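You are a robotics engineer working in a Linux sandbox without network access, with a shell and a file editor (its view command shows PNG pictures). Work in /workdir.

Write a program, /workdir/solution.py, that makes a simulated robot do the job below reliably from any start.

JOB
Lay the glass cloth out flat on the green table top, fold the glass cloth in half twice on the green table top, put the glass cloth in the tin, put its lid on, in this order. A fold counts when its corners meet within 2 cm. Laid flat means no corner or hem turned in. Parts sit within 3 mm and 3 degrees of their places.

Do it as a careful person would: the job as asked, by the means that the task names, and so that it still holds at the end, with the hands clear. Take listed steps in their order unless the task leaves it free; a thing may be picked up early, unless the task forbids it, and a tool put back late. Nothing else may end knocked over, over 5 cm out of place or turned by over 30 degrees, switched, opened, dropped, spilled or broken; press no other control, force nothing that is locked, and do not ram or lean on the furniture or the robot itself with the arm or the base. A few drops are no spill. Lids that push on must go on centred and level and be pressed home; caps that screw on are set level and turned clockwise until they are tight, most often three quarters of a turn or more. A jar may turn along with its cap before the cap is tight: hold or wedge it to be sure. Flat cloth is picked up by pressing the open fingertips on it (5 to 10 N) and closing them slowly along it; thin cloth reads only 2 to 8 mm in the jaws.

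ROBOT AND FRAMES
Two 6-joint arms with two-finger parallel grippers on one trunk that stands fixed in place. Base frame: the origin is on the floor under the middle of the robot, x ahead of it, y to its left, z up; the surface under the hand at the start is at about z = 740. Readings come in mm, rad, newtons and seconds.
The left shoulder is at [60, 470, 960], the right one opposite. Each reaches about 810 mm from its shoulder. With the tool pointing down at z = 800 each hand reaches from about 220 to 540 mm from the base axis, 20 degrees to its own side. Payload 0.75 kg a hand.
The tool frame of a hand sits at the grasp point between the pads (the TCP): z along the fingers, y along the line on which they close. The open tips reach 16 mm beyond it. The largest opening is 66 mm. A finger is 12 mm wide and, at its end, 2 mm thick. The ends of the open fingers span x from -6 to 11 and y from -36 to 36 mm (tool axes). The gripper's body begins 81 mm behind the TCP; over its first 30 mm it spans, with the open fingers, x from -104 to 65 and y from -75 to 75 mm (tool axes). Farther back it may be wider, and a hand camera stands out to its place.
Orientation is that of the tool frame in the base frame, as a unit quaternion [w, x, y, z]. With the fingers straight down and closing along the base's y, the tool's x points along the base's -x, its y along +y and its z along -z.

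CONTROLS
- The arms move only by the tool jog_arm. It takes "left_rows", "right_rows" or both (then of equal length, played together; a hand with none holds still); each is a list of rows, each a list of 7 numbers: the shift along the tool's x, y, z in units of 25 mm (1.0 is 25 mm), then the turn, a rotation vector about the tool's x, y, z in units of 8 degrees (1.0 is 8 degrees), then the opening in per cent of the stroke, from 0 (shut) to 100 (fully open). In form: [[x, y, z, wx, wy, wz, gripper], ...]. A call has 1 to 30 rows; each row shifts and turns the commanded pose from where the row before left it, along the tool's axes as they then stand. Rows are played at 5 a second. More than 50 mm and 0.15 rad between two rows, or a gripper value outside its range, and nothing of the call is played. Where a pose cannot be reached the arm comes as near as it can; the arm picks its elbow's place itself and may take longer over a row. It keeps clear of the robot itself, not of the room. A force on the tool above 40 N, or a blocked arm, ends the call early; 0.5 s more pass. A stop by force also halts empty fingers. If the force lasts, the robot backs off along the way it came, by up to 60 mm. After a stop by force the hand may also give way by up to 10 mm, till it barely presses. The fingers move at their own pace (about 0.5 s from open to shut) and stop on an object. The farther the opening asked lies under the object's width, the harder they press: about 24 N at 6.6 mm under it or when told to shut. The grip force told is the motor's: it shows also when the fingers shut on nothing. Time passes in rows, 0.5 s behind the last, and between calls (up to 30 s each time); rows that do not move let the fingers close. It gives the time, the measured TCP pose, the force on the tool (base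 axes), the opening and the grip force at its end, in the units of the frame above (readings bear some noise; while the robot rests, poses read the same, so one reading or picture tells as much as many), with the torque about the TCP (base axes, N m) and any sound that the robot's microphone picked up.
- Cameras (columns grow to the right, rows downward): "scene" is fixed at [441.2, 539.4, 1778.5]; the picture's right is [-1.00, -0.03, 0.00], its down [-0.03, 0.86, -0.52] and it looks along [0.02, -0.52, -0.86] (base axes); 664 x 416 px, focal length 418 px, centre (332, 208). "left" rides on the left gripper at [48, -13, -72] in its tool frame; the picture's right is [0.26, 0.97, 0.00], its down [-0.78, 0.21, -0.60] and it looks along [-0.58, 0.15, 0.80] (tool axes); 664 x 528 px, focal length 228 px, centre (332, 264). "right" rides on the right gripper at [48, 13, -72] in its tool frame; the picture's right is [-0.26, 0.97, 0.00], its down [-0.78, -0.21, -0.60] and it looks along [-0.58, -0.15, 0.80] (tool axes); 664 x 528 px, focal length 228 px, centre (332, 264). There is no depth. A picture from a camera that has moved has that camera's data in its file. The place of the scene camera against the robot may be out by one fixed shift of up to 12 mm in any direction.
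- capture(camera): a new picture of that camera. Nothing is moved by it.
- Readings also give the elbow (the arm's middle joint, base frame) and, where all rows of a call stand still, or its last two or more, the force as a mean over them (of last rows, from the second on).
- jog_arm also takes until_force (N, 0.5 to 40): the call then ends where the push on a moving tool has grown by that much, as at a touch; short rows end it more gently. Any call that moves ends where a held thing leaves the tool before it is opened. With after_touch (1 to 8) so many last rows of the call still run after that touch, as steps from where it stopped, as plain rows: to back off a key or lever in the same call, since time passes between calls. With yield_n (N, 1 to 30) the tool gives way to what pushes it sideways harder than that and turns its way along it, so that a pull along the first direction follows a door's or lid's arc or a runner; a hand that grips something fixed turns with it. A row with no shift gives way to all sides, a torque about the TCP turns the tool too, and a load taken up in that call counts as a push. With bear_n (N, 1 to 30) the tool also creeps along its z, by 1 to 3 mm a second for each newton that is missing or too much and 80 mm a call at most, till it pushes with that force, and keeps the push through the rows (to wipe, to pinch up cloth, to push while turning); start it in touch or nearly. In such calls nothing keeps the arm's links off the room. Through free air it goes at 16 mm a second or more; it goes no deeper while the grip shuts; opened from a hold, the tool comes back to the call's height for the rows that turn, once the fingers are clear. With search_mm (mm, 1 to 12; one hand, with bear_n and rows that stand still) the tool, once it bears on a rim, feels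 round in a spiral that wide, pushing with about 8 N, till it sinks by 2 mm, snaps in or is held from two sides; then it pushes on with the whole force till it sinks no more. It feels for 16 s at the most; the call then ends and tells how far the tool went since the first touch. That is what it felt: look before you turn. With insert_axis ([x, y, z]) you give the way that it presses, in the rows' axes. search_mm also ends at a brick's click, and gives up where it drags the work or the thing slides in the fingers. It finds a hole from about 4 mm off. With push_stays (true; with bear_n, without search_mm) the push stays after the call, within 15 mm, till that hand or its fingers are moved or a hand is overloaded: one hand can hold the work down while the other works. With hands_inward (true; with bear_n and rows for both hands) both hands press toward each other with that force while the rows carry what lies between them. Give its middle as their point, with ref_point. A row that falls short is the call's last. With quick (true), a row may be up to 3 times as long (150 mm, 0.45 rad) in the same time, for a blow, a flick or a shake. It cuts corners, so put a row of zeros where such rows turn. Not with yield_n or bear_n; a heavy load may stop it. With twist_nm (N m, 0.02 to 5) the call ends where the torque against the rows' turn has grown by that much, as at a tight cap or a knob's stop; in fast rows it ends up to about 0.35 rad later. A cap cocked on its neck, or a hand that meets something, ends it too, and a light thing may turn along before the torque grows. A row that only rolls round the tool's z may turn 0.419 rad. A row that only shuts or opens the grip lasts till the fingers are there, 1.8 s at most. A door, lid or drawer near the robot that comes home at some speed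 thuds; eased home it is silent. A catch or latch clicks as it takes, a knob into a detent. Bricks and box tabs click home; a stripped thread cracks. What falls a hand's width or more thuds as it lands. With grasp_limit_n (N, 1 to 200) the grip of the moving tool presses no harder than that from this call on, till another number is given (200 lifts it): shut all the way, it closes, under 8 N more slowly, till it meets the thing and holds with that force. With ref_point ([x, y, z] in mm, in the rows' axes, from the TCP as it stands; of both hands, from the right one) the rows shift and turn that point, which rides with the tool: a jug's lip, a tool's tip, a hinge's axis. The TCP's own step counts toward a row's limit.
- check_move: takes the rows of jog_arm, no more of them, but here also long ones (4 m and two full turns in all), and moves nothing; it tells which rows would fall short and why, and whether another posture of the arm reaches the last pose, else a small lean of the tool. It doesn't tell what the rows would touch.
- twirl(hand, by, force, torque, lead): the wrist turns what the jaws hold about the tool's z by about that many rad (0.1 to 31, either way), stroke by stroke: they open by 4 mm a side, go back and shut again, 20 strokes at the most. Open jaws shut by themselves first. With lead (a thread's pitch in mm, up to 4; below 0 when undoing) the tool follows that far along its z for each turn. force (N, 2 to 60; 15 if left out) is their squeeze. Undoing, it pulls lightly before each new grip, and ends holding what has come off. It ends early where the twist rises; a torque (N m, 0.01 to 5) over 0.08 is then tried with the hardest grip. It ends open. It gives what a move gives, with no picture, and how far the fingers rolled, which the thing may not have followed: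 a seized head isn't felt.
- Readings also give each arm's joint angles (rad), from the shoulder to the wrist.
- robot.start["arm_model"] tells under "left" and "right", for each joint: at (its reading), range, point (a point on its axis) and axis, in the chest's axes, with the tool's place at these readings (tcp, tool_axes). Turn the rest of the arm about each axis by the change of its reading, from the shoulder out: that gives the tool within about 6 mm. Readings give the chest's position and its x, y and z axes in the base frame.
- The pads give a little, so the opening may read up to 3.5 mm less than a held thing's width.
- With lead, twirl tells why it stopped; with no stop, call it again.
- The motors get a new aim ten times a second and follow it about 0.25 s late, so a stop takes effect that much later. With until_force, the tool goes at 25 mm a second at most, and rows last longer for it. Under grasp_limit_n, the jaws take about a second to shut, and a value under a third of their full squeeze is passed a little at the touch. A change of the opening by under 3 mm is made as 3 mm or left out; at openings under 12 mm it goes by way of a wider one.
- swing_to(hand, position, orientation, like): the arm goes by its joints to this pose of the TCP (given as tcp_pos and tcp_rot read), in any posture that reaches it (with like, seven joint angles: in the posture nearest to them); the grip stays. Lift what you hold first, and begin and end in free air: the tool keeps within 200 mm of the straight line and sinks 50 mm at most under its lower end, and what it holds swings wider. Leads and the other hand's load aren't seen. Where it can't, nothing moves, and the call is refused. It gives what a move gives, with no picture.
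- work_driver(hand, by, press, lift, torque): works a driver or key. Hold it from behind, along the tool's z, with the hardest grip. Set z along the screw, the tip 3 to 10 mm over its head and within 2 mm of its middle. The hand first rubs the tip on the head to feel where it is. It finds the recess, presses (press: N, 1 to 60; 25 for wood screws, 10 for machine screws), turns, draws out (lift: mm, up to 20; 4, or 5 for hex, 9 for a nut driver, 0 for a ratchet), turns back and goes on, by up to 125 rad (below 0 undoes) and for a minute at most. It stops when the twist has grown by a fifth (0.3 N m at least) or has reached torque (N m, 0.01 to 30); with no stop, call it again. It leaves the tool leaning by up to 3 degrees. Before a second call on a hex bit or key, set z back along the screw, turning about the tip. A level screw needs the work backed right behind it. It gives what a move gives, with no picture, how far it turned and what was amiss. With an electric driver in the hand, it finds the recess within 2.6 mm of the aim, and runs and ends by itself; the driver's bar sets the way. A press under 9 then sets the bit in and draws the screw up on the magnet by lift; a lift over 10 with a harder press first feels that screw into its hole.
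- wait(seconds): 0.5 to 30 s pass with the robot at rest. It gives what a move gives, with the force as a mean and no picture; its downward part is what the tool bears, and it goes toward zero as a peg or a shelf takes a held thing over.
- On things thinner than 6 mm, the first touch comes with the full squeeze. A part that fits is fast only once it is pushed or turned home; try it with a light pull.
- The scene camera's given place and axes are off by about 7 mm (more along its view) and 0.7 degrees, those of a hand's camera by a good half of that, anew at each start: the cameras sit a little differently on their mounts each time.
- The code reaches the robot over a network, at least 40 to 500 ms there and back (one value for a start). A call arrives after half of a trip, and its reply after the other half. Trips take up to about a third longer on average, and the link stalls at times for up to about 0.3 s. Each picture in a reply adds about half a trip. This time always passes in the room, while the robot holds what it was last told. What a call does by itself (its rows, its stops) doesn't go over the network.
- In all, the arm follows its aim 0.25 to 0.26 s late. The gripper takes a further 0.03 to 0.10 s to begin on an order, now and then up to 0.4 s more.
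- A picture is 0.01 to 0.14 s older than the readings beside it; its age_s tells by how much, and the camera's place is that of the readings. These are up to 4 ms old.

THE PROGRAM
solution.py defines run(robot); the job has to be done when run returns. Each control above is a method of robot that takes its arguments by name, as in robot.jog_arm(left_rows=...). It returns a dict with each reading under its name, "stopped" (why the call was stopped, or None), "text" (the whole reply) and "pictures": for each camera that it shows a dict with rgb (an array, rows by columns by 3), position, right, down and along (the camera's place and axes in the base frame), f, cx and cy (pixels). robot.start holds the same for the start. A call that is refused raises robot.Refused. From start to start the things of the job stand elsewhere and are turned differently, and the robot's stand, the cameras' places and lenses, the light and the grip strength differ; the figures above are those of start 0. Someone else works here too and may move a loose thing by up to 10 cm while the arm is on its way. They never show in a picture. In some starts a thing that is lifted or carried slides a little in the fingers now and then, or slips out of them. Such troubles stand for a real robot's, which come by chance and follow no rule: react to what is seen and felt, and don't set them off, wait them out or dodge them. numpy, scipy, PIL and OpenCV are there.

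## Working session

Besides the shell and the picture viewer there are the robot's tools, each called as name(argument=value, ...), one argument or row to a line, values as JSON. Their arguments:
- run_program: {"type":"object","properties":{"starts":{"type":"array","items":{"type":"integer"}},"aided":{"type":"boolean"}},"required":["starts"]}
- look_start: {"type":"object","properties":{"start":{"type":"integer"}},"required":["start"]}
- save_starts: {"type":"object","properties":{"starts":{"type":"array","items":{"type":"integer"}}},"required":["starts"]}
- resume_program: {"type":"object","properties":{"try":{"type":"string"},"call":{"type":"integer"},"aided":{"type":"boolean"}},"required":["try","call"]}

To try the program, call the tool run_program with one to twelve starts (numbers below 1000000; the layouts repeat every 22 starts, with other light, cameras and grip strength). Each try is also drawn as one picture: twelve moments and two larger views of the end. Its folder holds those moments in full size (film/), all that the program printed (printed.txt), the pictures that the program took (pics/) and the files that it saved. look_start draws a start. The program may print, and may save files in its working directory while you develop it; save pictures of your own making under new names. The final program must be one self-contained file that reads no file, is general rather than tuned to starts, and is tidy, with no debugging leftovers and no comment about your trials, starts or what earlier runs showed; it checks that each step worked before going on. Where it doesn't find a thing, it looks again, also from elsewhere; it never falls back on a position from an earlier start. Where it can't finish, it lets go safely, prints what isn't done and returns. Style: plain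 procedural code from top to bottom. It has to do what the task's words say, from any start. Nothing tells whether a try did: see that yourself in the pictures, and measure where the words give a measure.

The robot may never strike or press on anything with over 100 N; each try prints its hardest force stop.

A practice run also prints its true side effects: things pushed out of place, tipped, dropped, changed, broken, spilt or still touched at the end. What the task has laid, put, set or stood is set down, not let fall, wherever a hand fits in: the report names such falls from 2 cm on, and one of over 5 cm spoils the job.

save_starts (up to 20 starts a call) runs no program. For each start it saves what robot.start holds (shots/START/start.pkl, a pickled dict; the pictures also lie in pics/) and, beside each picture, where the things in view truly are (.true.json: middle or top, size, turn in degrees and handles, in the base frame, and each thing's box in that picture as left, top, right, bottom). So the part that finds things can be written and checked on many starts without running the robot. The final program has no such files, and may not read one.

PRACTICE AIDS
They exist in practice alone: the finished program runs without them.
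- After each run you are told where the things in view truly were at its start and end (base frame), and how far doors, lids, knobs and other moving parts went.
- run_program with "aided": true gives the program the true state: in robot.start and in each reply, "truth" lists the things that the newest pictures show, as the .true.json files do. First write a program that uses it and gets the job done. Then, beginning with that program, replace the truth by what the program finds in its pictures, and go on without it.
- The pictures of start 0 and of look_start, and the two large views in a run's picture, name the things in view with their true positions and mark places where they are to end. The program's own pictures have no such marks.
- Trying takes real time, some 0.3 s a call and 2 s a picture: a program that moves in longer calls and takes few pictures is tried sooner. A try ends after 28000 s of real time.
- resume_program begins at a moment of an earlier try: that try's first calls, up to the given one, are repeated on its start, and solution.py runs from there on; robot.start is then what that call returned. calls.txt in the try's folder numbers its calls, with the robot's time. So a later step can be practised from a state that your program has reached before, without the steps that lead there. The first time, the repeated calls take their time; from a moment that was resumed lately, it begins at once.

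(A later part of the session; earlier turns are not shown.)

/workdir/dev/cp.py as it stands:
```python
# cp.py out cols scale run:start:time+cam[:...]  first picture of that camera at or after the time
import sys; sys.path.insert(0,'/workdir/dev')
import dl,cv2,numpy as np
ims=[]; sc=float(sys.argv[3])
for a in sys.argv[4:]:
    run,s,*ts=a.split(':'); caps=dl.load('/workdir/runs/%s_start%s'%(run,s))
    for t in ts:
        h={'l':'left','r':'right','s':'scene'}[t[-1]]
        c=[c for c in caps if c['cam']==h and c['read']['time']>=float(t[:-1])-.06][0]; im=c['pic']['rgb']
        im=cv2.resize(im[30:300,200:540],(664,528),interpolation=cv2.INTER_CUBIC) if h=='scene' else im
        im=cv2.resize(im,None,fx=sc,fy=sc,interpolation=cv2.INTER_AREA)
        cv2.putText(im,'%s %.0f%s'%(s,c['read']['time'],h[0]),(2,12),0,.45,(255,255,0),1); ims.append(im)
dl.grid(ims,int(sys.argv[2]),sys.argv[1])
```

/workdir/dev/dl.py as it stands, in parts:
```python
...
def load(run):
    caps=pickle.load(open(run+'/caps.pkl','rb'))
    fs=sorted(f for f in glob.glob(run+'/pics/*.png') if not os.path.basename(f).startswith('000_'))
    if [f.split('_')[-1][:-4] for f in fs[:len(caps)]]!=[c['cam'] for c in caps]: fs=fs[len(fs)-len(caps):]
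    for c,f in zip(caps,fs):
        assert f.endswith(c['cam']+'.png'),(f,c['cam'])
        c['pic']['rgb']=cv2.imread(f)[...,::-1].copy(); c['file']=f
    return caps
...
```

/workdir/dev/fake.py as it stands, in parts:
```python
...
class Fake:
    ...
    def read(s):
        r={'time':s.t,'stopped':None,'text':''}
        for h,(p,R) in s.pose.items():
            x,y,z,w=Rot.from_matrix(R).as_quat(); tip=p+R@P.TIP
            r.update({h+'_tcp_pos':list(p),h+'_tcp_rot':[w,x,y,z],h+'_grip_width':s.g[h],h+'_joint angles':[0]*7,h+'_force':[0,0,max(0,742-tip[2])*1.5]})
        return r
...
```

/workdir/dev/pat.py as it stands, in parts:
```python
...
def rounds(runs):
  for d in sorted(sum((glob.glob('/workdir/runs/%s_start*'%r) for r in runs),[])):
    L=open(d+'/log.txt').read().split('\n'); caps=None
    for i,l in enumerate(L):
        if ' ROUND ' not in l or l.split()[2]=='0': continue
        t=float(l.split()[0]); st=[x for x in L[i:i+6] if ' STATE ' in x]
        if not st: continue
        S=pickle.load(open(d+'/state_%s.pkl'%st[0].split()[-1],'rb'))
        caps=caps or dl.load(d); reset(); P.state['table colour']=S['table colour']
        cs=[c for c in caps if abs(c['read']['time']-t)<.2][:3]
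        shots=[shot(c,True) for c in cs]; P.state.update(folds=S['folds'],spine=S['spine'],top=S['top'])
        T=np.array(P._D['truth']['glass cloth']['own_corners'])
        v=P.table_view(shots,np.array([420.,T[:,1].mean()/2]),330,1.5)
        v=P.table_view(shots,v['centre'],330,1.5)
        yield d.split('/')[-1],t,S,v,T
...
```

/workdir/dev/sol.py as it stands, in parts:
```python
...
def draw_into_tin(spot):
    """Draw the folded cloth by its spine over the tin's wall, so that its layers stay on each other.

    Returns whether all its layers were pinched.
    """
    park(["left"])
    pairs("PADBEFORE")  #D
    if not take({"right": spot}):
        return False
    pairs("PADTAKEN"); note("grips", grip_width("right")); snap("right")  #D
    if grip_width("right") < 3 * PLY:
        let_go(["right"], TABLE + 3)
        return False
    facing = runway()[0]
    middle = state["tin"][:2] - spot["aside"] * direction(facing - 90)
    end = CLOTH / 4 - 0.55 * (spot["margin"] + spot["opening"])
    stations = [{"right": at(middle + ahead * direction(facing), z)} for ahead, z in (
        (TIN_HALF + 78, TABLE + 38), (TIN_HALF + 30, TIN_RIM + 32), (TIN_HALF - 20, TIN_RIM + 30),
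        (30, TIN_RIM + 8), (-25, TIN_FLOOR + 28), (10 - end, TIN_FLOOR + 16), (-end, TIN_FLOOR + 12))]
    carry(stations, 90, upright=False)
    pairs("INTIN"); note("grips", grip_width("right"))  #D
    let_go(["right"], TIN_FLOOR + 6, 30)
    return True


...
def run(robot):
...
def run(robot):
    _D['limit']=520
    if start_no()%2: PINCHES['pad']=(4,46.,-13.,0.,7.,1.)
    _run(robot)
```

View /workdir/view/a.png

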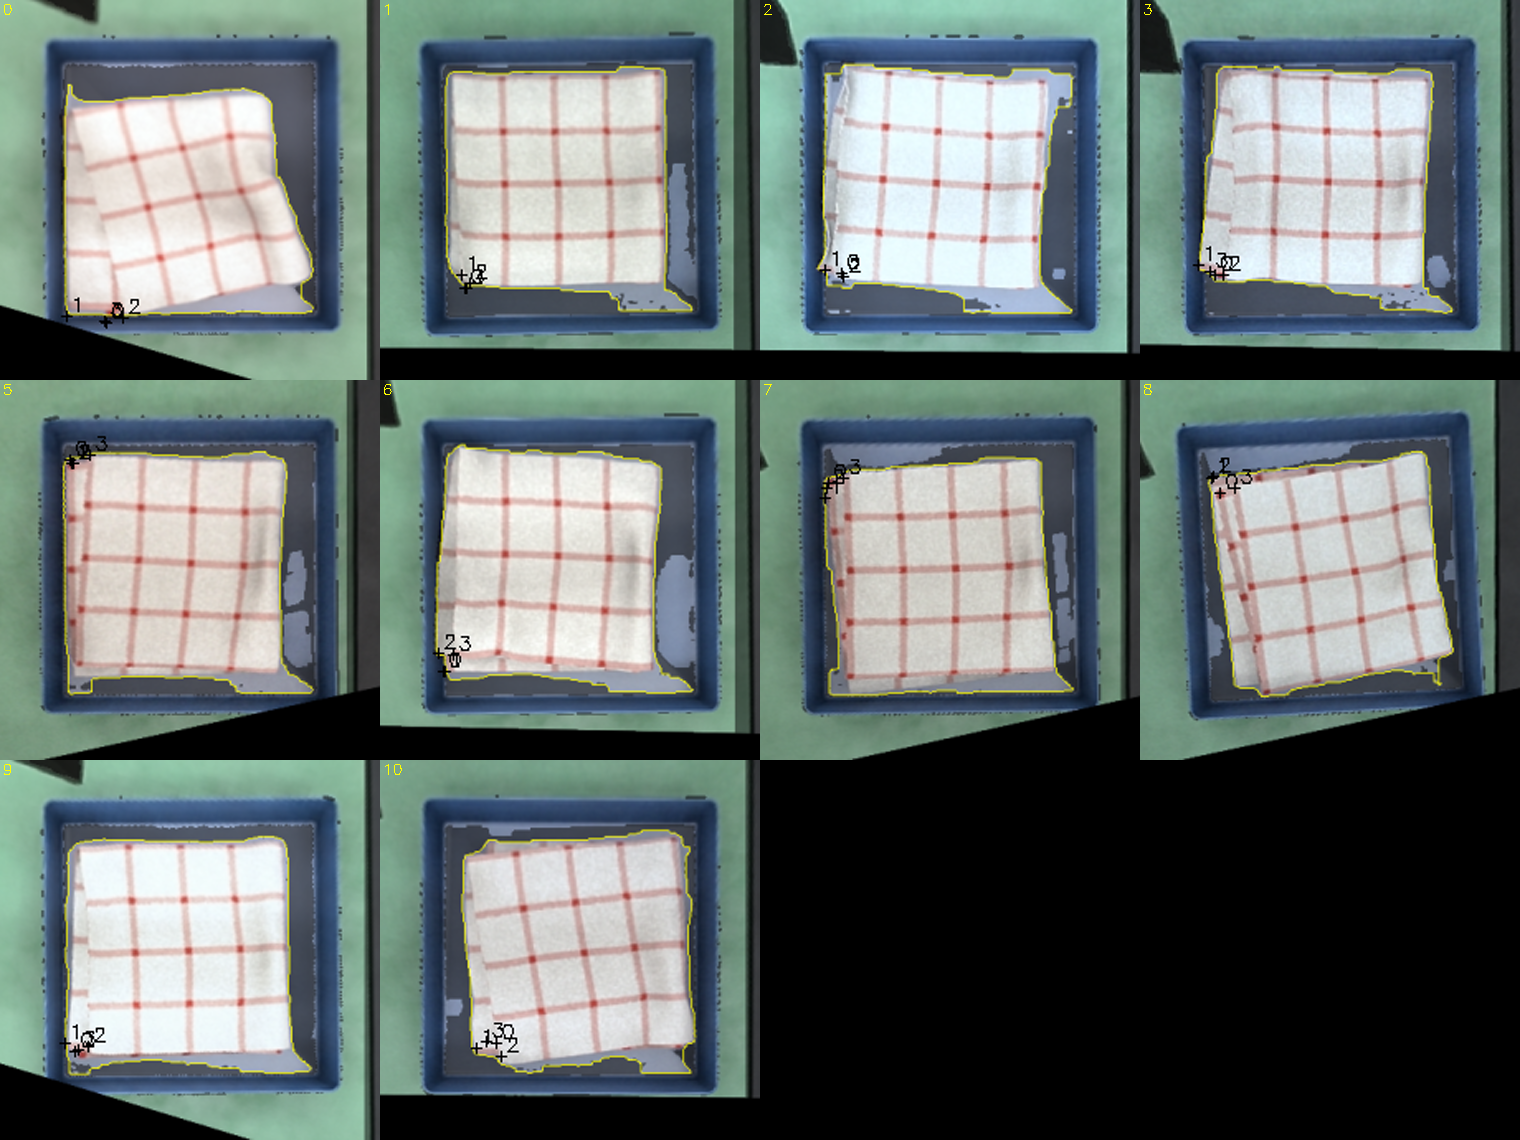

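```bash
cd /workdir; cat > dev/lay.py <<'EOF'
# lay.py RUN : layer offsets (along outward, sideways outward, z) of T,O relative to the low pair at each stage
import sys,re,glob,ast,numpy as np
for d in sorted(glob.glob('/workdir/runs/%s_start*'%sys.argv[1]),key=lambda p:int(p.split('start')[-1])):
    L=open(d+'/log.txt').read().split('\n'); near=None; last=None; out=[]; sp=None
    for i,l in enumerate(L):
        w=l.split()
        if len(w)<3: continue
        if w[1]=='TRUE' and 'open' in w:
            last=np.array([[float(v) for v in g.split()] for g in re.findall(r'\(([-\d ]+)\)',l)]) if '(' in l else None
        if w[1]=='ENDS' and w[2]=='out':
            near=np.argsort(-last[:,2])[:2]; far=[k for k in range(4) if k not in near]; side=1 if w[3]=='l' else -1; order=None
        tag=w[2] if w[1] in('ENDS','PAIRS') else None
        if near is not None and tag in('done','PADBEFORE','PADTAKEN','TIN','JOG0','JOG1','TJOG0','TJOG1'):
            o,s=(np.array([1,0,0]),np.array([0,side,0])) if tag in('done','JOG0','JOG1') else (np.array([0,1,0]),np.array([-side,0,0]))
            ref=last[far].mean(0)
            if order is None: order=sorted(near,key=lambda k:last[k]@o)
            t=' '.join('%d,%d'%((last[k]-ref)@o,(last[k]-ref)@s) for k in order)+' lp%d m%d'%(np.linalg.norm(last[far[0]]-last[far[1]]),max(np.linalg.norm(a-b) for a in last for b in last))
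            if max(np.linalg.norm(a-b) for a in last for b in last)<70 and (not out or out[-1].split(' ',1)[1]!=t): out.append(('\n    ' if tag=='done' else '')+tag[:4].replace('PADT','take').replace('PADB','bef')+tag[4:]*(tag[0]=='T')+' '+t)
        if w[1]=='OUT': near=None
    print(d.split('start')[-1],' | '.join(out))
EOF
python3 dev/lay.py 049; for s in 0 1 2 3 4 5 6 7 8 9 10; do echo $s $(grep -h 'folded?' runs/049_start$s/log.txt | awk '{print $3,$4,$5,$6}' | tr -d '([]' | tr '\n' '|'); done; for s in 1 3 5 7 9; do echo == $s; awk '/PADBEFORE/{p=1} p&&/pressed|depth|closed|  \. r/{print} /PADTAKEN/{p=0}' runs/049_start$s/log.txt | tail -9 | cut -c1-130; done
```

```text
0 
    done 0,-3 26,-6 lp5 m27 | bef 0,-4 25,-12 lp6 m28 | take -8,-2 26,-13 lp5 m36 | bef -6,-1 26,-13 lp5 m35 | take -12,2 25,-16 lp6 m42 | TIN -15,-3 32,-5 lp4 m47
1 
    done 15,-4 20,-10 lp1 m24 | bef 15,-4 20,-9 lp1 m24 | take 10,-5 17,-10 lp1 m22 | TIN -3,-3 3,-10 lp2 m18
2 
    done 21,1 28,-1 lp5 m31 | bef 20,-4 28,-7 lp5 m31 | take 19,-5 28,-8 lp4 m31 | TIN -2,3 14,-3 lp2 m20
3 
    done 4,4 25,3 lp8 m29 | bef 5,3 25,-1 lp7 m29 | take 2,4 23,-2 lp8 m27 | TIN -10,1 12,-6 lp5 m23
4 
    done 4,2 22,3 lp15 m26 | bef 3,1 21,0 lp16 m25 | take -1,0 21,0 lp15 m26
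5 
    done 6,6 16,3 lp1 m16 | bef 6,6 15,3 lp2 m16 | take 2,5 15,3 lp2 m15 | TIN -15,8 2,3 lp2 m18
6 
    done 18,-19 22,-15 lp3 m28 | bef 21,-17 25,-12 lp4 m29 | take 14,-19 25,-14 lp3 m30 | TIN -7,-13 4,-15 lp1 m26
7 
    done -3,12 2,10 lp13 m18 | bef -4,13 3,10 lp12 m19 | take -6,11 2,10 lp13 m19 | TIN -15,13 -2,9 lp8 m23
8 
    done -11,2 -5,0 lp2 m17 | bef -10,1 -4,0 lp2 m17 | take -18,-5 -6,-3 lp3 m21 | TIN -19,-9 -6,-13 lp3 m23
9 
    done 15,-10 18,-5 lp6 m22 | bef 15,-11 19,-6 lp6 m22 | take 9,-10 16,-7 lp6 m20 | TIN -10,-4 9,-6 lp4 m21
10 
    done 13,5 29,2 lp3 m30 | bef 13,3 29,-2 lp3 m30 | take 10,0 27,-4 lp3 m28 | bef 10,0 28,-3 lp3 m29 | take 0,6 25,-3 lp3 m27 | TIN -9,12 13,5 lp8 m23
16 
0 361.7 179.1 360.2 179.4|358.6 181.5 347.4 180.9|169.8 170.5 190.0 202.0|178.8 162.3 182.5 201.5|171.8 153.6 187.7 200.4|196.7 162.7 178.5 217.2|
1 356.5 178.9 354.0 179.6|361.6 179.3 350.7 180.5|179.4 188.0 180.0 190.8|182.3 187.5 181.9 187.1|204.4 185.9 167.7 187.7|
2 358.2 177.7 354.4 182.2|357.1 177.0 344.6 179.5|177.2 189.1 177.5 193.2|180.3 188.9 177.4 191.0|205.7 195.8 171.9 182.4|
3 354.6 181.5 353.3 176.6|348.4 177.6 359.6 173.5|349.5 177.1 358.7 174.3|349.6 176.5 358.2 173.8|348.7 177.2 363.8 173.4|177.7 175.9 178.7 198.8|180.3 172.1 181.9 185.4|198.2 179.0 170.5 192.3|
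4 359.9 180.8 357.0 177.4|351.6 182.8 354.2 182.6|181.7 177.6 182.7 197.9|180.0 174.2 181.0 187.8|
5 361.4 178.9 361.7 179.3|357.7 184.3 360.1 183.8|184.4 186.7 189.3 186.2|178.5 186.5 186.6 186.6|197.5 185.8 183.4 181.9|
6 356.2 179.2 354.6 179.9|353.6 177.9 356.5 176.9|178.8 183.8 191.3 184.3|183.1 172.5 190.6 188.4|199.7 177.4 182.8 189.0|
7 353.3 181.6 353.8 177.5|360.8 176.4 353.0 174.5|180.4 182.1 176.5 185.1|185.1 170.6 185.8 169.4|199.5 184.1 186.9 180.3|
8 357.4 178.8 358.8 177.7|333.4 184.0 345.0 179.2|182.0 178.6 178.4 181.4|182.1 177.8 181.6 176.9|175.6 182.8 191.4 184.0|
9 357.3 179.8 356.2 179.1|346.6 176.6 349.7 174.7|178.3 183.5 185.7 185.0|181.6 170.4 189.3 179.5|195.4 185.4 183.1 190.6|
10 355.7 182.8 353.8 171.9|334.4 180.9 361.0 183.0|180.0 181.0 182.2 199.8|177.8 189.4 183.4 193.7|173.2 183.7 185.3 190.0|193.5 192.3 190.5 184.3|
== 1
362.8   . r [406.0 -191.4 743.2] lag [4.1 6.0 7.7] hd 4 tl 1 ro 7 F [0.60 0.30 10.3] g 45.8 w1352
362.8 pressed right=([-0.83 2.08 3.2] 8.1)
362.8 depth right 8.5
365.9   . r [407.9 -191.1 742.9] lag [0.00 0.00 0.00] hd 2 tl -0 ro 11 F [-0.10 0.30 1.50] g 22.2 w1375
366.4   . r [407.9 -191.1 742.9] lag [0.00 0.00 0.00] hd 2 tl -0 ro 11 F [-1.00 -1.00 2.40] g 22.2 w1379
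367.5   . r [407.5 -191.5 744.1] lag [-0.35 -0.36 1.21] hd 2 tl -1 ro 11 F [-1.50 -1.90 3.9] g 12.2 w1385
373.4   . r [409.1 -190.9 745.8] lag [1.18 0.27 2.93] hd 2 tl -0 ro 11 F [-2.50 -0.70 5.1] g 6.7 w1412
373.4 closed right=([2.25 2.64 5.8] 6.7)
375.0   . r [405.1 -177.2 750.8] lag [-0.40 -4.7 -3.2] hd 2 tl -0 ro 11 F [-2.40 -2.60 1.00] g 4.2 w1422
== 3
484.2   . r [384.0 -194.4 742.8] lag [-1.54 1.24 2.80] hd -2 tl -0 ro 7 F [-1.20 -1.10 17.5] g 46.4 w1834
484.2 pressed right=([-4.3 -1.07 2.82] 13.8)
484.2 depth right 7.7
485.9   . r [384.1 -204.6 742.2] lag [0.00 0.00 0.00] hd -4 tl -3 ro 8 F [-2.20 -2.30 6.0] g 24.9 w1843
487.9   . r [388.6 -172.9 743.1] lag [2.07 1.70 4.1] hd -2 tl 1 ro 12 F [-0.80 -1.20 6.9] g 24.4 w1852
488.9   . r [388.9 -173.4 742.9] lag [2.42 1.28 3.9] hd -3 tl 1 ro 12 F [-0.20 -1.50 1.70] g 12.5 w1857
490.1   . r [388.7 -172.9 743.0] lag [2.18 1.72 4.0] hd -3 tl 1 ro 12 F [-1.70 -0.90 3.6] g 9.0 w1865
490.1 closed right=([0.36 20.4 2.99] 9.0)
491.6   . r [385.5 -175.4 745.6] lag [-3.7 -3.0 -8.4] hd -3 tl -1 ro 11 F [-0.90 -0.20 -2.20] g 8.4 w1875
== 5
351.3 pressed right=([-2.63 2.31 4.0] -0.53)
352.6   . r [390.8 -97.8 742.4] lag [2.23 7.5 8.8] hd -2 tl 1 ro 8 F [1.70 1.90 9.2] g 46.0 w1347
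352.6 pressed right=([-2.75 1.97 2.44] 7.5)
352.6 depth right 9.3
354.3   . r [393.5 -90.9 741.6] lag [4.0 -6.6 9.0] hd -3 tl -0 ro 11 F [-8.3 -11.6 16.2] g 23.0 w1365
355.1   . r [394.8 -87.8 740.8] lag [5.3 -3.4 8.2] hd -3 tl -0 ro 12 F [-5.8 -8.2 9.9] g 14.0 w1372
357.0   . r [396.9 -83.4 741.4] lag [7.4 0.93 8.8] hd -3 tl 1 ro 12 F [-1.20 -2.80 7.4] g 9.0 w1382
357.0 closed right=([3.4 16.4 1.35] 9.0)
358.6   . r [392.1 -81.5 747.9] lag [-2.38 -2.71 -6.1] hd -2 tl -1 ro 11 F [-1.40 -2.40 -1.60] g 8.3 w1391
== 7
369.8 pressed right=([-0.88 2.60 5.1] 0.40)
371.5   . r [397.5 -93.9 744.0] lag [4.0 7.9 10.6] hd 0 tl 1 ro 8 F [1.50 1.50 10.8] g 45.5 w1301
371.5 pressed right=([-1.05 2.24 4.0] 8.9)
371.5 depth right 11.7
374.1   . r [399.8 -87.6 743.4] lag [6.4 -6.9 11.0] hd -1 tl -0 ro 11 F [-9.8 -14.2 18.3] g 25.1 w1318
375.8   . r [400.8 -84.2 742.4] lag [0.00 0.00 0.00] hd -1 tl -0 ro 12 F [-1.20 -0.90 1.90] g 13.2 w1331
377.3   . r [401.4 -83.7 743.2] lag [0.60 0.53 0.70] hd -1 tl -0 ro 12 F [-0.20 -0.90 3.8] g 8.6 w1340
377.3 closed right=([2.87 12.4 3.2] 8.6)
379.2   . r [397.6 -80.1 747.5] lag [-0.80 -5.0 -6.5] hd -1 tl -1 ro 11 F [-1.40 -0.30 -1.80] g 7.9 w1349
== 9
382.5 pressed right=([0.56 1.59 5.6] 0.04)
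384.1   . r [397.0 -290.8 743.4] lag [4.3 3.4 5.9] hd 3 tl 1 ro 7 F [1.00 0.20 9.2] g 45.4 w1411
384.1 pressed right=([-0.24 1.06 3.4] 6.6)
384.1 depth right 10.0
386.6   . r [397.8 -286.6 743.0] lag [5.9 -13.3 6.5] hd 1 tl 0 ro 11 F [-6.7 -10.8 18.4] g 24.7 w1427
388.5   . r [397.6 -276.1 742.3] lag [0.00 0.00 0.00] hd 2 tl 1 ro 12 F [-0.10 -0.20 1.60] g 14.2 w1437
390.5   . r [397.6 -276.5 742.5] lag [-0.01 -0.35 0.11] hd 2 tl 1 ro 11 F [-0.50 0.20 2.40] g 10.1 w1451
390.5 closed right=([0.35 15.4 2.45] 10.1)
392.3   . r [394.4 -274.8 747.7] lag [-1.96 -3.9 -6.3] hd 2 tl 0 ro 11 F [0.90 0.60 -3.1] g 9.8 w1463
```

```bash
cd /workdir; for s in 1 2 3 5 6 7 8 9 10; do echo "== $s $(grep -h 'TRUE tin ' runs/049_start$s/log.txt | grep -v lid | tail -1 | cut -c7-60)"; grep -hE 'TRUE (PADBEFORE|PADTAKEN|INTIN)' runs/049_start$s/log.txt | tail -3 | cut -d' ' -f3,7-; awk '/PADTAKEN/{p=1} p&&/  \. r/{l=$0} /TRUE INTIN/{print l; p=0}' runs/049_start$s/log.txt | tail -1 | cut -c1-90; done
```

```text
== 1 TRUE tin (410.0 -380.0 765.0) -90.0 tilt 0
PADBEFORE 757.0 ((309 -41 742) (318 -21 750) (313 -26 757) (309 -42 741))
PADTAKEN 767.0 ((312 -37 742) (322 -20 750) (317 -27 757) (311 -38 741))
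INTIN 782.0 ((332 -288 748) (342 -286 759) (336 -318 770) (332 -289 747))
380.4   . r [419.2 -440.0 759.6] lag [4.0 5.8 3.6] hd 2 tl 1 ro 0 F [0.60 0.60 2.30] g 4.0
== 2 TRUE tin (410.0 -380.0 765.0) -90.0 tilt 0
PADBEFORE 755.0 ((328 -19 744) (335 7 741) (332 -1 755) (328 -24 742))
PADTAKEN 772.0 ((328 -4 743) (336 22 742) (333 13 756) (328 -8 742))
INTIN 786.0 ((341 -285 749) (344 -271 762) (338 -288 766) (341 -285 747))
461.5   . r [413.7 -426.9 758.8] lag [2.56 5.7 2.80] hd -7 tl 1 ro 1 F [0.90 1.60 2.10] g 
== 3 TRUE tin (410.0 -380.0 765.0) -90.0 tilt 0
PADBEFORE 757.0 ((314 -34 743) (317 -5 741) (312 -25 749) (317 -27 742))
PADTAKEN 762.0 ((316 -27 743) (320 0 741) (314 -21 750) (320 -20 743))
INTIN 777.0 ((336 -285 751) (344 -271 759) (337 -293 755) (339 -281 751))
496.6   . r [410.8 -443.3 760.3] lag [3.2 7.5 4.3] hd -2 tl 1 ro 1 F [0.10 0.60 1.70] g 8.
== 5 TRUE tin (395.0 -300.0 765.0) -89.0 tilt 0
PADBEFORE 760.0 ((489 70 741) (486 54 743) (485 55 741) (492 61 745))
PADTAKEN 766.0 ((489 73 741) (486 58 743) (486 58 741) (491 60 746))
INTIN 774.0 ((501 -190 748) (497 -192 747) (497 -193 745) (505 -208 750))
363.6   . r [410.9 -353.0 757.4] lag [3.4 8.0 1.44] hd -2 tl 0 ro 1 F [1.90 1.30 0.20] g 8
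== 6 TRUE tin (410.0 -380.0 765.0) -90.0 tilt 0
PADBEFORE 758.0 ((309 -44 741) (305 -46 742) (319 -20 741) (324 -24 743))
PADTAKEN 763.0 ((312 -19 741) (309 -21 742) (325 5 741) (330 -6 744))
INTIN 778.0 ((326 -275 746) (325 -276 747) (341 -271 768) (339 -283 756))
342.1   . r [413.0 -431.5 759.0] lag [1.35 5.4 2.95] hd 2 tl 0 ro 1 F [0.80 0.30 2.00] g 8
== 7 TRUE tin (411.0 -283.0 765.0) -89.0 tilt 0
PADBEFORE 759.0 ((483 80 743) (467 79 743) (479 75 741) (486 73 743))
PADTAKEN 763.0 ((484 76 743) (468 76 743) (480 71 741) (485 67 744))
INTIN 772.0 ((486 -180 751) (473 -177 747) (481 -179 745) (490 -193 749))
385.4   . r [414.0 -347.1 756.5] lag [0.94 4.7 0.53] hd -1 tl -0 ro 0 F [2.80 1.50 -0.30] 
== 8 TRUE tin (413.0 -292.0 765.0) -87.0 tilt 0
PADBEFORE 755.0 ((492 78 749) (492 83 743) (493 82 741) (494 72 755))
PADTAKEN 778.0 ((492 86 751) (494 93 743) (496 92 741) (490 74 752))
INTIN 794.0 ((478 -198 755) (489 -191 747) (491 -193 745) (481 -211 757))
343.2   . r [415.7 -342.3 764.6] lag [2.24 3.6 8.6] hd 1 tl 1 ro 0 F [0.40 0.20 1.70] g 3.
== 9 TRUE tin (410.0 -480.0 765.0) -90.0 tilt 0
PADBEFORE 762.0 ((310 -134 742) (317 -118 741) (322 -122 749) (312 -140 741))
PADTAKEN 763.0 ((310 -126 742) (318 -113 742) (321 -120 750) (311 -132 741))
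INTIN 772.0 ((320 -385 748) (327 -378 752) (325 -397 759) (322 -388 746))
398.3   . r [403.9 -546.3 756.5] lag [-2.87 5.0 0.48] hd 2 tl -0 ro 1 F [-3.3 1.70 1.00] g
== 10 TRUE tin (410.0 -380.0 765.0) -90.0 tilt 0
PADBEFORE 760.0 ((331 -17 743) (334 12 741) (331 -6 744) (330 -15 741))
PADTAKEN 775.0 ((337 -13 743) (340 13 741) (330 -12 746) (336 -11 741))
INTIN 794.0 ((326 -318 746) (321 -302 745) (314 -324 751) (327 -310 745))
420.7   . r [382.2 -433.7 761.1] lag [2.83 1.71 5.1] hd -8 tl 0 ro 0 F [0.00 -0.20 0.80] g
```

```bash
cd /workdir; python3 - <<'EOF'
import re,subprocess
args=[]
for s in (1,3,5,7,9):
    L=open('runs/049_start%d/log.txt'%s).read().split('\n')
    t=[l.split()[0] for l in L if 'PAIRS PADTAKEN' in l][-1]; u=[l.split()[0] for l in L if 'PAIRS INTIN' in l][-1]
    args.append('049:%d:%sr:%ss:%ss'%(s,t,t,u))
subprocess.run(['python3','dev/cp.py','a','3','0.62']+args[:4])
EOF
```

```text
(no output)
```

View /workdir/view/a.png

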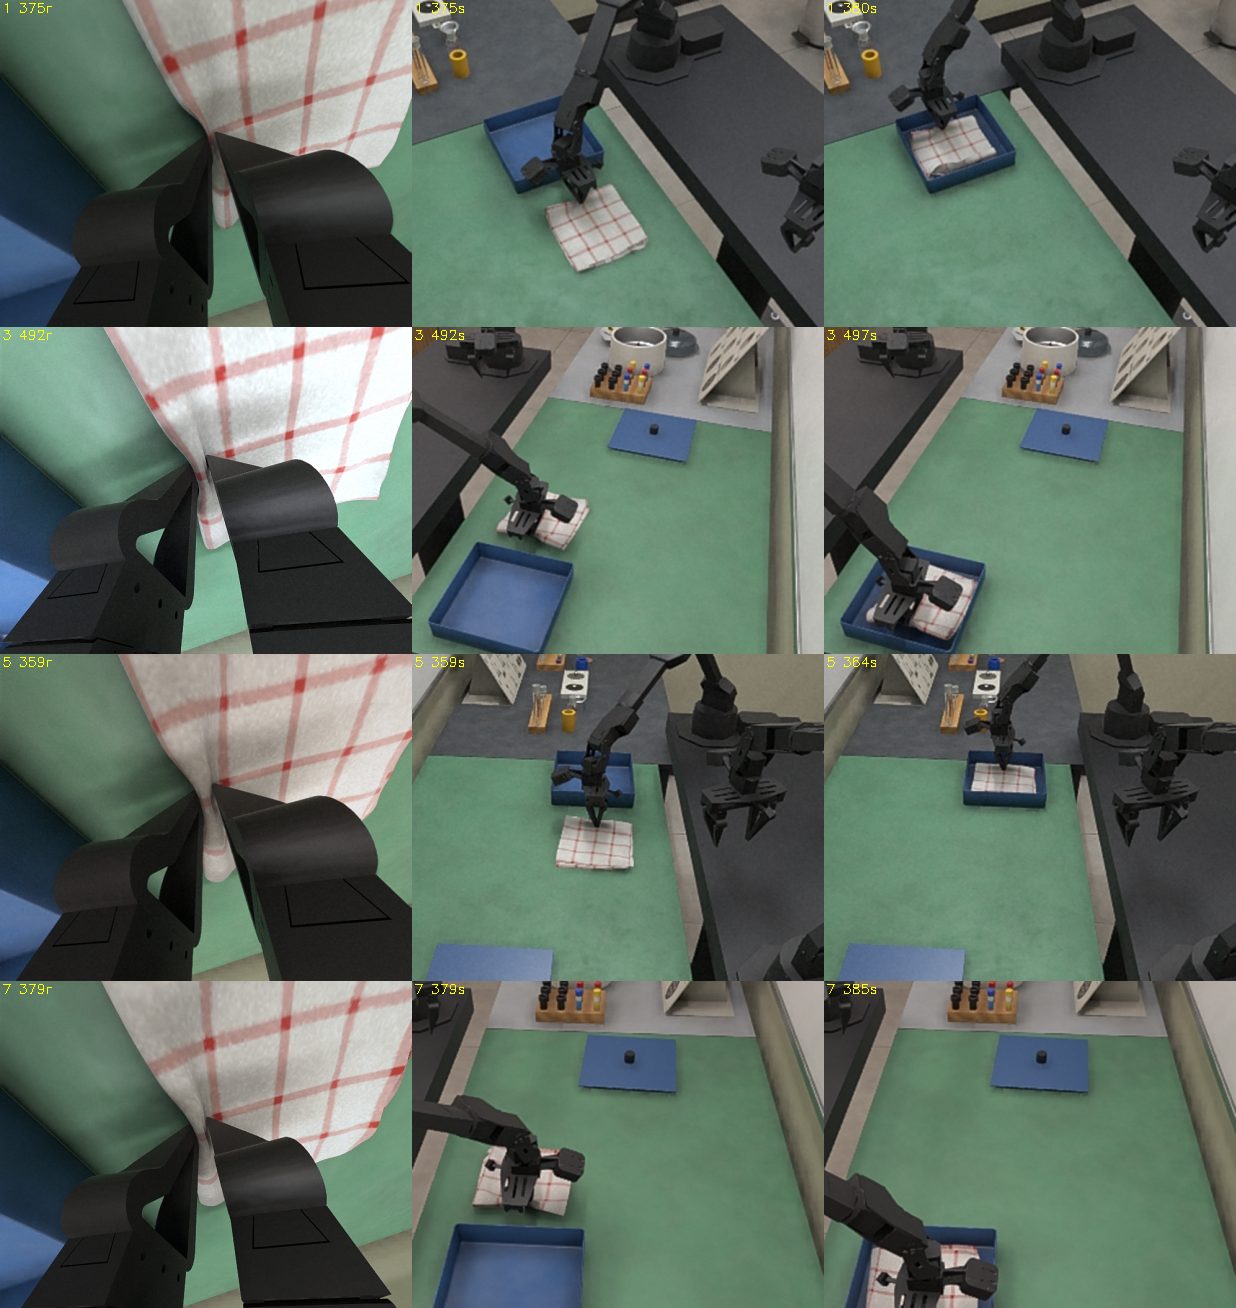

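```bash
cd /workdir; cat > dev/tin.py <<'EOF'
import sys,glob,pickle,numpy as np
for d in sorted(glob.glob('/workdir/runs/%s_start*'%sys.argv[1]),key=lambda p:int(p.split('start')[-1])):
    caps=pickle.load(open(d+'/caps.pkl','rb')); last=None; tl=0; out=[]
    for c in caps:
        for t in c['truth'] or []:
            if t['name']=='tin' and 'centre' in t:
                p=np.r_[t['centre'][:2],t['yaw']]
                if last is not None and np.abs(p-last).max()>1.5: out.append('%.0f-%.0f: %s'%(tl,c['read']['time'],(p-last).round().astype(int).tolist()))
                last,tl=p,c['read']['time']
    if out: print(d.split('start')[-1],' | '.join(out))
EOF
python3 dev/tin.py 049; python3 dev/tin.py 048; python3 dev/tin.py 044
```

```text
5 69-110: [0, -14, 0] | 427-434: [-7, -2, 1] | 462-477: [-8, -4, 0]
7 100-153: [0, -3, 1]
8 88-135: [3, -12, 3]
16 456-507: [23, -32, -13]
8 72-112: [2, -7, 2]
5 160-195: [1, -4, 1]
7 92-141: [2, -6, 2]
10 101-110: [0, -5, 0]
16 410-456: [2, -6, 2] | 471-513: [3, -42, -14]
```

```bash
cd /workdir; awk '$1>=88 && $1<=135' runs/049_start8/log.txt | grep -vE 'TRUE|landing|pressed|corner|options' | cut -c1-140 | tail -42; echo ======; awk '$1>=456 && $1<=507' runs/049_start16/log.txt | grep -vE 'TRUE|landing|pressed|corner|options' | cut -c1-140 | tail -42
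```

```text
112.4 span 283.4 280.0 3.4
113.4   . l [440.3 190.3 1133.0] lag [0.27 -3.5 -7.0] hd -7 tl 14 ro 0 F [6.2 -6.2 4.2] g 1.60 w360
113.4   . r [435.6 -104.3 1141.1] lag [-4.4 -2.70 1.07] hd 28 tl 25 ro 1 F [-4.8 -5.7 -3.9] g 2.10 w360
113.4 span 295.4 294.7 0.66
114.2   . l [440.6 196.7 1133.3] lag [0.56 -3.1 -6.7] hd -7 tl 14 ro 0 F [6.9 -5.2 4.9] g 1.60 w362
114.2   . r [438.9 -106.9 1132.5] lag [-1.13 0.68 -7.5] hd 28 tl 25 ro 1 F [6.5 6.3 4.8] g 2.10 w362
114.2 span 307.4 303.6 3.7
115.0   . l [437.0 206.3 1139.7] lag [-2.97 0.45 -0.33] hd -7 tl 10 ro 0 F [-5.7 4.0 -5.4] g 1.60 w366
115.0   . r [438.4 -112.5 1134.0] lag [-1.59 1.07 -6.0] hd 28 tl 25 ro 1 F [5.7 6.2 4.3] g 2.10 w366
115.0 span 319.4 318.8 0.57
116.0   . l [439.9 208.6 1135.1] lag [-0.08 -3.2 -4.9] hd -7 tl 9 ro 0 F [5.9 -5.8 4.5] g 1.60 w369
116.0   . r [438.7 -118.7 1134.0] lag [-1.29 0.86 -6.0] hd 28 tl 25 ro 1 F [5.2 7.0 4.1] g 2.10 w369
116.0 span 331.4 327.3 4.1
116.8   . l [440.2 213.4 1133.8] lag [0.17 -4.4 -6.2] hd -7 tl 9 ro 0 F [6.9 -5.6 4.9] g 1.60 w371
116.8   . r [438.0 -123.7 1134.6] lag [-1.99 1.88 -5.4] hd 28 tl 25 ro 1 F [5.2 6.8 5.0] g 2.10 w371
116.8 span 343.4 337.1 6.3
117.6   . l [437.8 215.7 1133.8] lag [-2.24 -8.1 -6.2] hd -7 tl 9 ro 0 F [6.0 -6.9 4.0] g 1.60 w375
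117.6   . r [432.6 -129.9 1141.1] lag [-7.4 1.68 1.07] hd 28 tl 20 ro 1 F [-4.9 -2.90 -5.0] g 2.10 w375
117.6 span 355.4 345.7 9.7
118.5   . l [436.7 219.1 1133.4] lag [-3.3 -10.7 -6.6] hd -8 tl 9 ro -0 F [6.7 -8.9 5.2] g 1.60 w378
118.5   . r [433.6 -129.8 1135.1] lag [-6.4 7.8 -4.9] hd 29 tl 20 ro 1 F [5.9 8.4 4.6] g 2.10 w378
118.5 span 367.4 349.0 18.4
118.5 lay 700.0 268.0
120.7   . l [694.9 214.5 1113.7] lag [-5.1 -7.1 -6.3] hd -8 tl 59 ro -0 F [-6.5 3.7 -3.2] g 1.60 w386
120.7   . r [693.9 -126.3 1115.7] lag [-6.1 3.1 -4.2] hd 28 tl 70 ro 1 F [-7.8 -3.2 -2.90] g 2.10 w386
125.6   . l [271.3 217.7 749.1] lag [3.3 -3.9 2.11] hd -7 tl 1 ro -0 F [2.30 -3.7 -0.40] g 1.60 w404
125.6   . r [269.9 -124.5 747.3] lag [1.90 4.8 0.32] hd 28 tl 1 ro 1 F [2.10 5.5 -1.30] g 2.10 w404
126.4   . l [271.8 217.3 746.9] lag [3.8 -4.3 3.9] hd -7 tl 1 ro -0 F [0.50 -2.00 1.70] g 1.60 w406
126.4   . r [270.6 -123.4 746.8] lag [2.56 6.0 3.8] hd 28 tl 1 ro 1 F [1.60 2.70 -0.40] g 2.10 w406
127.5   . l [271.1 218.0 746.4] lag [3.1 -3.6 3.4] hd -7 tl 1 ro -0 F [0.90 -0.50 1.50] g 23.6 w409
127.5   . r [270.1 -124.1 746.7] lag [2.14 5.3 3.7] hd 28 tl 1 ro 1 F [0.60 1.20 0.40] g 24.1 w409
128.7   . l [268.0 256.7 746.5] lag [0.04 -2.95 -1.48] hd -7 tl -0 ro 0 F [2.10 -2.70 -3.0] g 23.6 w414
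128.7   . r [265.9 -161.2 746.4] lag [-2.10 6.2 -1.56] hd 28 tl 0 ro 1 F [2.70 4.7 -2.40] g 23.9 w414
130.1   . l [264.4 262.0 825.6] lag [-3.6 2.43 -4.4] hd -7 tl -0 ro 0 F [-0.20 0.60 -2.20] g 23.6 w415
130.1   . r [263.5 -168.8 824.6] lag [-4.5 -1.43 -5.4] hd 28 tl -0 ro 0 F [-0.70 -0.70 -2.70] g 24.1 w415
133.3   . l [436.3 231.4 1013.1] lag [-4.7 -0.15 -1.29] hd -90 tl 15 ro -0 F [-5.1 3.1 -2.10] g 66.0 w419
133.3   . r [437.5 -141.6 1015.7] lag [-3.5 -2.26 1.28] hd 90 tl 16 ro 0 F [-5.2 -3.9 -2.30] g 65.7 w419
134.9 ROUND 0 2 area 0.96
134.9 PAIRS NOW (263 340 350 351 423 492)
134.9 STATE r2
134.9 flat? ([355.1 348.0 356.6 302.4] [3.6 0.19 6.4 3.5] [3.6 1.58 2.43 1.55])
134.9 flat? ([355.1 348.0 356.6 302.4] [3.6 0.19 6.4 3.5] [3.6 1.58 2.43 1.55])
======
467.3   . r [257.5 -2.90 740.7] lag [0.00 0.00 0.00] hd -3 tl 0 ro 1 F [0.60 2.00 4.2] g 13.4 w1525
473.4   . l [267.7 291.7 741.6] lag [0.23 -0.46 0.31] hd -2 tl 0 ro -1 F [0.30 -0.20 2.20] g 5.1 w1559
473.4   . r [258.2 -1.51 744.9] lag [0.64 1.39 4.2] hd -3 tl 1 ro 1 F [-0.70 -2.70 6.7] g 1.80 w1559
473.4 closed left=([1.49 -14.3 1.59] 5.1) right=([2.54 13.3 4.9] 1.80)
475.4   . l [266.9 292.6 750.8] lag [1.35 0.57 -3.2] hd -2 tl 0 ro -0 F [3.0 -1.90 -2.70] g 5.1 w1570
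475.4   . r [256.3 -5.5 746.6] lag [0.09 -4.7 -7.4] hd -3 tl -0 ro -0 F [1.00 -0.90 -1.80] g 1.80 w1570
475.4 lifted (5.1 1.80)
478.9   . l [437.1 285.5 1136.9] lag [-2.86 -0.78 -3.1] hd -0 tl -1 ro 0 F [-7.0 3.5 -4.1] g 5.1 w1589
478.9   . r [442.4 14.8 1121.7] lag [2.41 -0.46 -18.3] hd -2 tl 33 ro 28 F [1.40 -0.40 -2.40] g 1.80 w1589
480.0   . l [440.6 290.4 1137.1] lag [0.57 -1.92 -2.93] hd -0 tl -1 ro 0 F [5.2 -3.3 5.1] g 5.1 w1594
480.0   . r [438.9 9.6 1134.7] lag [-1.14 0.29 -5.3] hd -1 tl 29 ro 30 F [-4.0 -5.0 -4.8] g 1.80 w1594
480.0 span 283.0 280.8 2.20
481.3   . l [442.3 295.1 1132.3] lag [2.28 -3.2 -7.7] hd 0 tl -1 ro 0 F [8.3 -4.9 5.0] g 5.1 w1600
481.3   . r [439.5 7.7 1129.4] lag [-0.46 4.5 -10.6] hd -1 tl 29 ro 30 F [6.0 9.1 4.7] g 1.80 w1600
481.3 span 295.0 287.4 7.6
482.5   . l [441.7 301.7 1132.0] lag [1.71 -2.54 -8.0] hd 0 tl -1 ro 0 F [6.9 -4.1 5.6] g 5.1 w1607
482.5   . r [439.9 0.67 1129.6] lag [-0.09 3.4 -10.4] hd -2 tl 29 ro 30 F [5.7 8.5 3.8] g 1.80 w1607
482.5 span 307.0 301.1 5.9
483.7   . l [441.4 305.5 1132.3] lag [1.38 -4.8 -7.7] hd -0 tl -1 ro 0 F [8.1 -4.3 5.2] g 5.3 w1613
483.7   . r [436.7 -9.1 1138.6] lag [-3.3 -0.36 -1.42] hd -1 tl 25 ro 30 F [-5.3 -6.5 -5.3] g 1.80 w1613
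483.7 span 319.0 314.7 4.3
484.9   . l [440.0 309.0 1132.9] lag [0.04 -7.3 -7.1] hd -0 tl -1 ro -0 F [7.0 -4.8 4.7] g 5.3 w1621
484.9   . r [435.7 -8.0 1129.5] lag [-4.3 6.8 -10.5] hd -1 tl 24 ro 30 F [2.70 6.5 0.60] g 1.80 w1621
484.9 span 331.0 317.0 14.0
486.1   . l [439.4 310.2 1132.3] lag [-0.58 -12.1 -7.7] hd -1 tl -1 ro -0 F [7.4 -7.1 4.5] g 5.5 w1628
486.1   . r [433.0 -9.5 1129.2] lag [-7.0 11.2 -10.8] hd -1 tl 24 ro 30 F [5.4 11.9 4.4] g 1.80 w1628
486.1 span 343.0 319.8 23.2
486.1 lay 173.7 610.0
488.6   . l [172.7 306.2 1105.1] lag [-1.03 -5.5 0.09] hd -1 tl -0 ro -1 F [1.30 -7.8 2.00] g 4.0 w1640
488.6   . r [170.7 -9.2 1105.6] lag [-3.1 0.91 0.60] hd -0 tl 15 ro 1 F [-0.80 -4.1 -4.9] g 1.80 w1640
494.8   . l [604.8 306.7 744.6] lag [-5.2 -5.0 -2.43] hd -0 tl -1 ro -0 F [-9.4 3.4 2.10] g 4.0 w1665
494.8   . r [606.5 3.3 761.4] lag [-3.5 13.4 14.4] hd 69 tl 42 ro -19 F [-0.60 2.20 9.4] g 1.80 w1665
496.0   . l [605.8 307.2 742.6] lag [-4.2 -4.5 -0.43] hd -0 tl -1 ro -0 F [-9.9 3.3 4.9] g 4.0 w1670
496.0   . r [607.1 3.3 761.4] lag [-2.90 13.5 18.4] hd 69 tl 42 ro -20 F [-4.3 -1.30 9.9] g 1.80 w1670
497.6   . l [606.1 308.2 741.9] lag [-3.9 -3.5 -1.05] hd -0 tl -1 ro -0 F [-8.8 2.60 3.6] g 24.0 w1676
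497.6   . r [607.1 3.4 760.8] lag [-2.91 13.5 17.8] hd 69 tl 42 ro -20 F [-6.8 -4.3 11.7] g 23.8 w1676
499.1   . l [607.3 340.6 741.9] lag [-2.70 -9.1 -6.1] hd -0 tl -0 ro -1 F [8.7 -3.2 2.20] g 24.2 w1681
499.1   . r [602.7 -25.7 761.8] lag [-7.3 22.4 13.8] hd 70 tl 42 ro -20 F [5.8 7.4 7.2] g 23.8 w1681
501.1   . l [601.2 347.0 809.7] lag [-8.8 -2.71 -20.3] hd -0 tl -2 ro 0 F [1.50 -0.30 -2.10] g 24.0 w1688
501.1   . r [602.8 -46.4 810.9] lag [-7.2 1.73 -19.1] hd 70 tl 39 ro -18 F [4.0 2.50 -2.80] g 23.8 w1688
505.0   . l [437.9 335.3 1007.2] lag [0.85 -0.84 -7.2] hd -90 tl 15 ro -1 F [6.0 -1.00 0.90] g 65.8 w1692
505.0   . r [438.5 -51.7 1000.6] lag [1.51 -2.81 -10.2] hd 90 tl 17 ro 1 F [-2.20 -2.70 -2.60] g 66.0 w1692
```

```bash
cd /workdir; awk '$1>=370' runs/049_start5/log.txt | grep -vE 'TRUE (tin|FINAL) \(|calibrated|find|knob (s|l|r)|  \. ' | cut -c1-150 | tail -70
```

```text
375.4 TRUE tin lid (588.0 442.0 757.0) 180.0 tilt 0
375.4 knob at [592.0 441.0]
378.0 came down [-0.32 1.99 -4.8]
379.9 came down [0.18 0.30 1.29]
389.6 TRUE tin lid (339.0 -4.0 757.0) 90.0 tilt 0
397.3 TRUE tin lid (339.0 -4.0 757.0) 90.0 tilt 0
397.3 above tin [407.3 -293.7 0.21 -0.41] [0.09 0.15 0.21] 573
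399.9 TRUE tin lid (339.0 -4.0 757.0) 90.0 tilt 0
399.9 knob at [337.7 -1.47]
402.4 came down [2.51 -5.0 -10.8]
404.4 came down [-1.61 0.91 0.15]
405.6 TRUE tin lid (341.0 -5.0 757.0) 90.0 tilt 0
405.6 above lid [333.9 -7.4 89.8 0.00] [0.12 0.20 6.7] 315
411.6 came down [-1.25 -6.8 -8.4]
413.6 came down [-0.08 1.00 -0.80]
414.9 lowered [2.52 -0.38 7.1] 0.92
418.8 TRUE tin lid (418.0 -291.0 803.0) 91.0 tilt 2
418.8 above lid [414.4 -288.4 0.35 44.8] [0.35 0.55 0.80] 586
418.8 LID ([7.1 5.3 0.14] 45.2)
424.9 came down [-1.83 -6.8 -10.0]
426.9 came down [-1.47 0.58 -0.36]
426.9 TRUE tin lid (418.0 -291.0 803.0) 91.0 tilt 2
426.9 above lid [416.1 -281.0 0.50 45.5] [0.41 2.10 7.4] 293
429.2 came down [-3.3 -6.8 -9.8]
431.1 came down [0.05 0.16 -0.78]
433.9 TRUE tin lid (411.0 -296.0 799.0) 91.0 tilt 0
433.9 above lid [405.6 -292.9 0.97 42.0] [0.07 0.14 0.22] 267
433.9 nudged [414.4 -288.4 0.35] [-7.1 -5.3] [405.6 -294.4 800.5] 25.3
440.5 TRUE tin lid (411.0 -296.0 799.0) 91.0 tilt 0
440.5 above lid [402.3 -296.7 0.74 40.3] [0.17 1.45 2.45] 579
440.5 LID ([-5.0 -3.0 0.53] 40.7)
461.9 TRUE tin lid (411.0 -296.0 799.0) 91.0 tilt 0
461.9 knob at [407.9 -296.6]
464.4 came down [-2.46 -6.5 -11.1]
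466.4 came down [0.56 -1.26 0.18]
482.6 TRUE tin lid (350.0 6.0 757.0) 91.0 tilt 0
482.6 above tin [392.3 -299.8 0.92 -0.22] [0.08 0.14 0.20] 571
485.2 TRUE tin lid (350.0 6.0 757.0) 91.0 tilt 0
485.2 knob at [347.2 7.5]
487.8 came down [3.9 -5.4 -10.2]
489.7 came down [-1.13 -0.19 -0.07]
490.9 TRUE tin lid (351.0 6.0 757.0) 91.0 tilt 0
490.9 above lid [343.7 2.60 0.63 0.00] [0.13 0.24 6.1] 324
496.9 came down [-0.00 -5.8 -8.9]
498.9 came down [-1.35 -1.30 -1.08]
500.9 came down [0.45 0.40 1.11]
502.3 lowered [0.19 -0.62 4.7] -0.29
506.2 TRUE tin lid (395.0 -300.0 799.0) 91.0 tilt 0
506.2 above lid [391.9 -299.9 1.27 40.0] [0.08 0.15 0.23] 569
506.2 LID ([-0.44 -0.10 0.35] 40.2)
508.6 TRUE FINAL open 0.26 top 766.0 ((485 -195 748) (482 -196 747) (482 -198 745) (490 -212 750))
508.6 PAIRS FINAL (3 3 5 17 18 18)
508.6 TRUE tin lid (395.0 -300.0 799.0) 91.0 tilt 0
```

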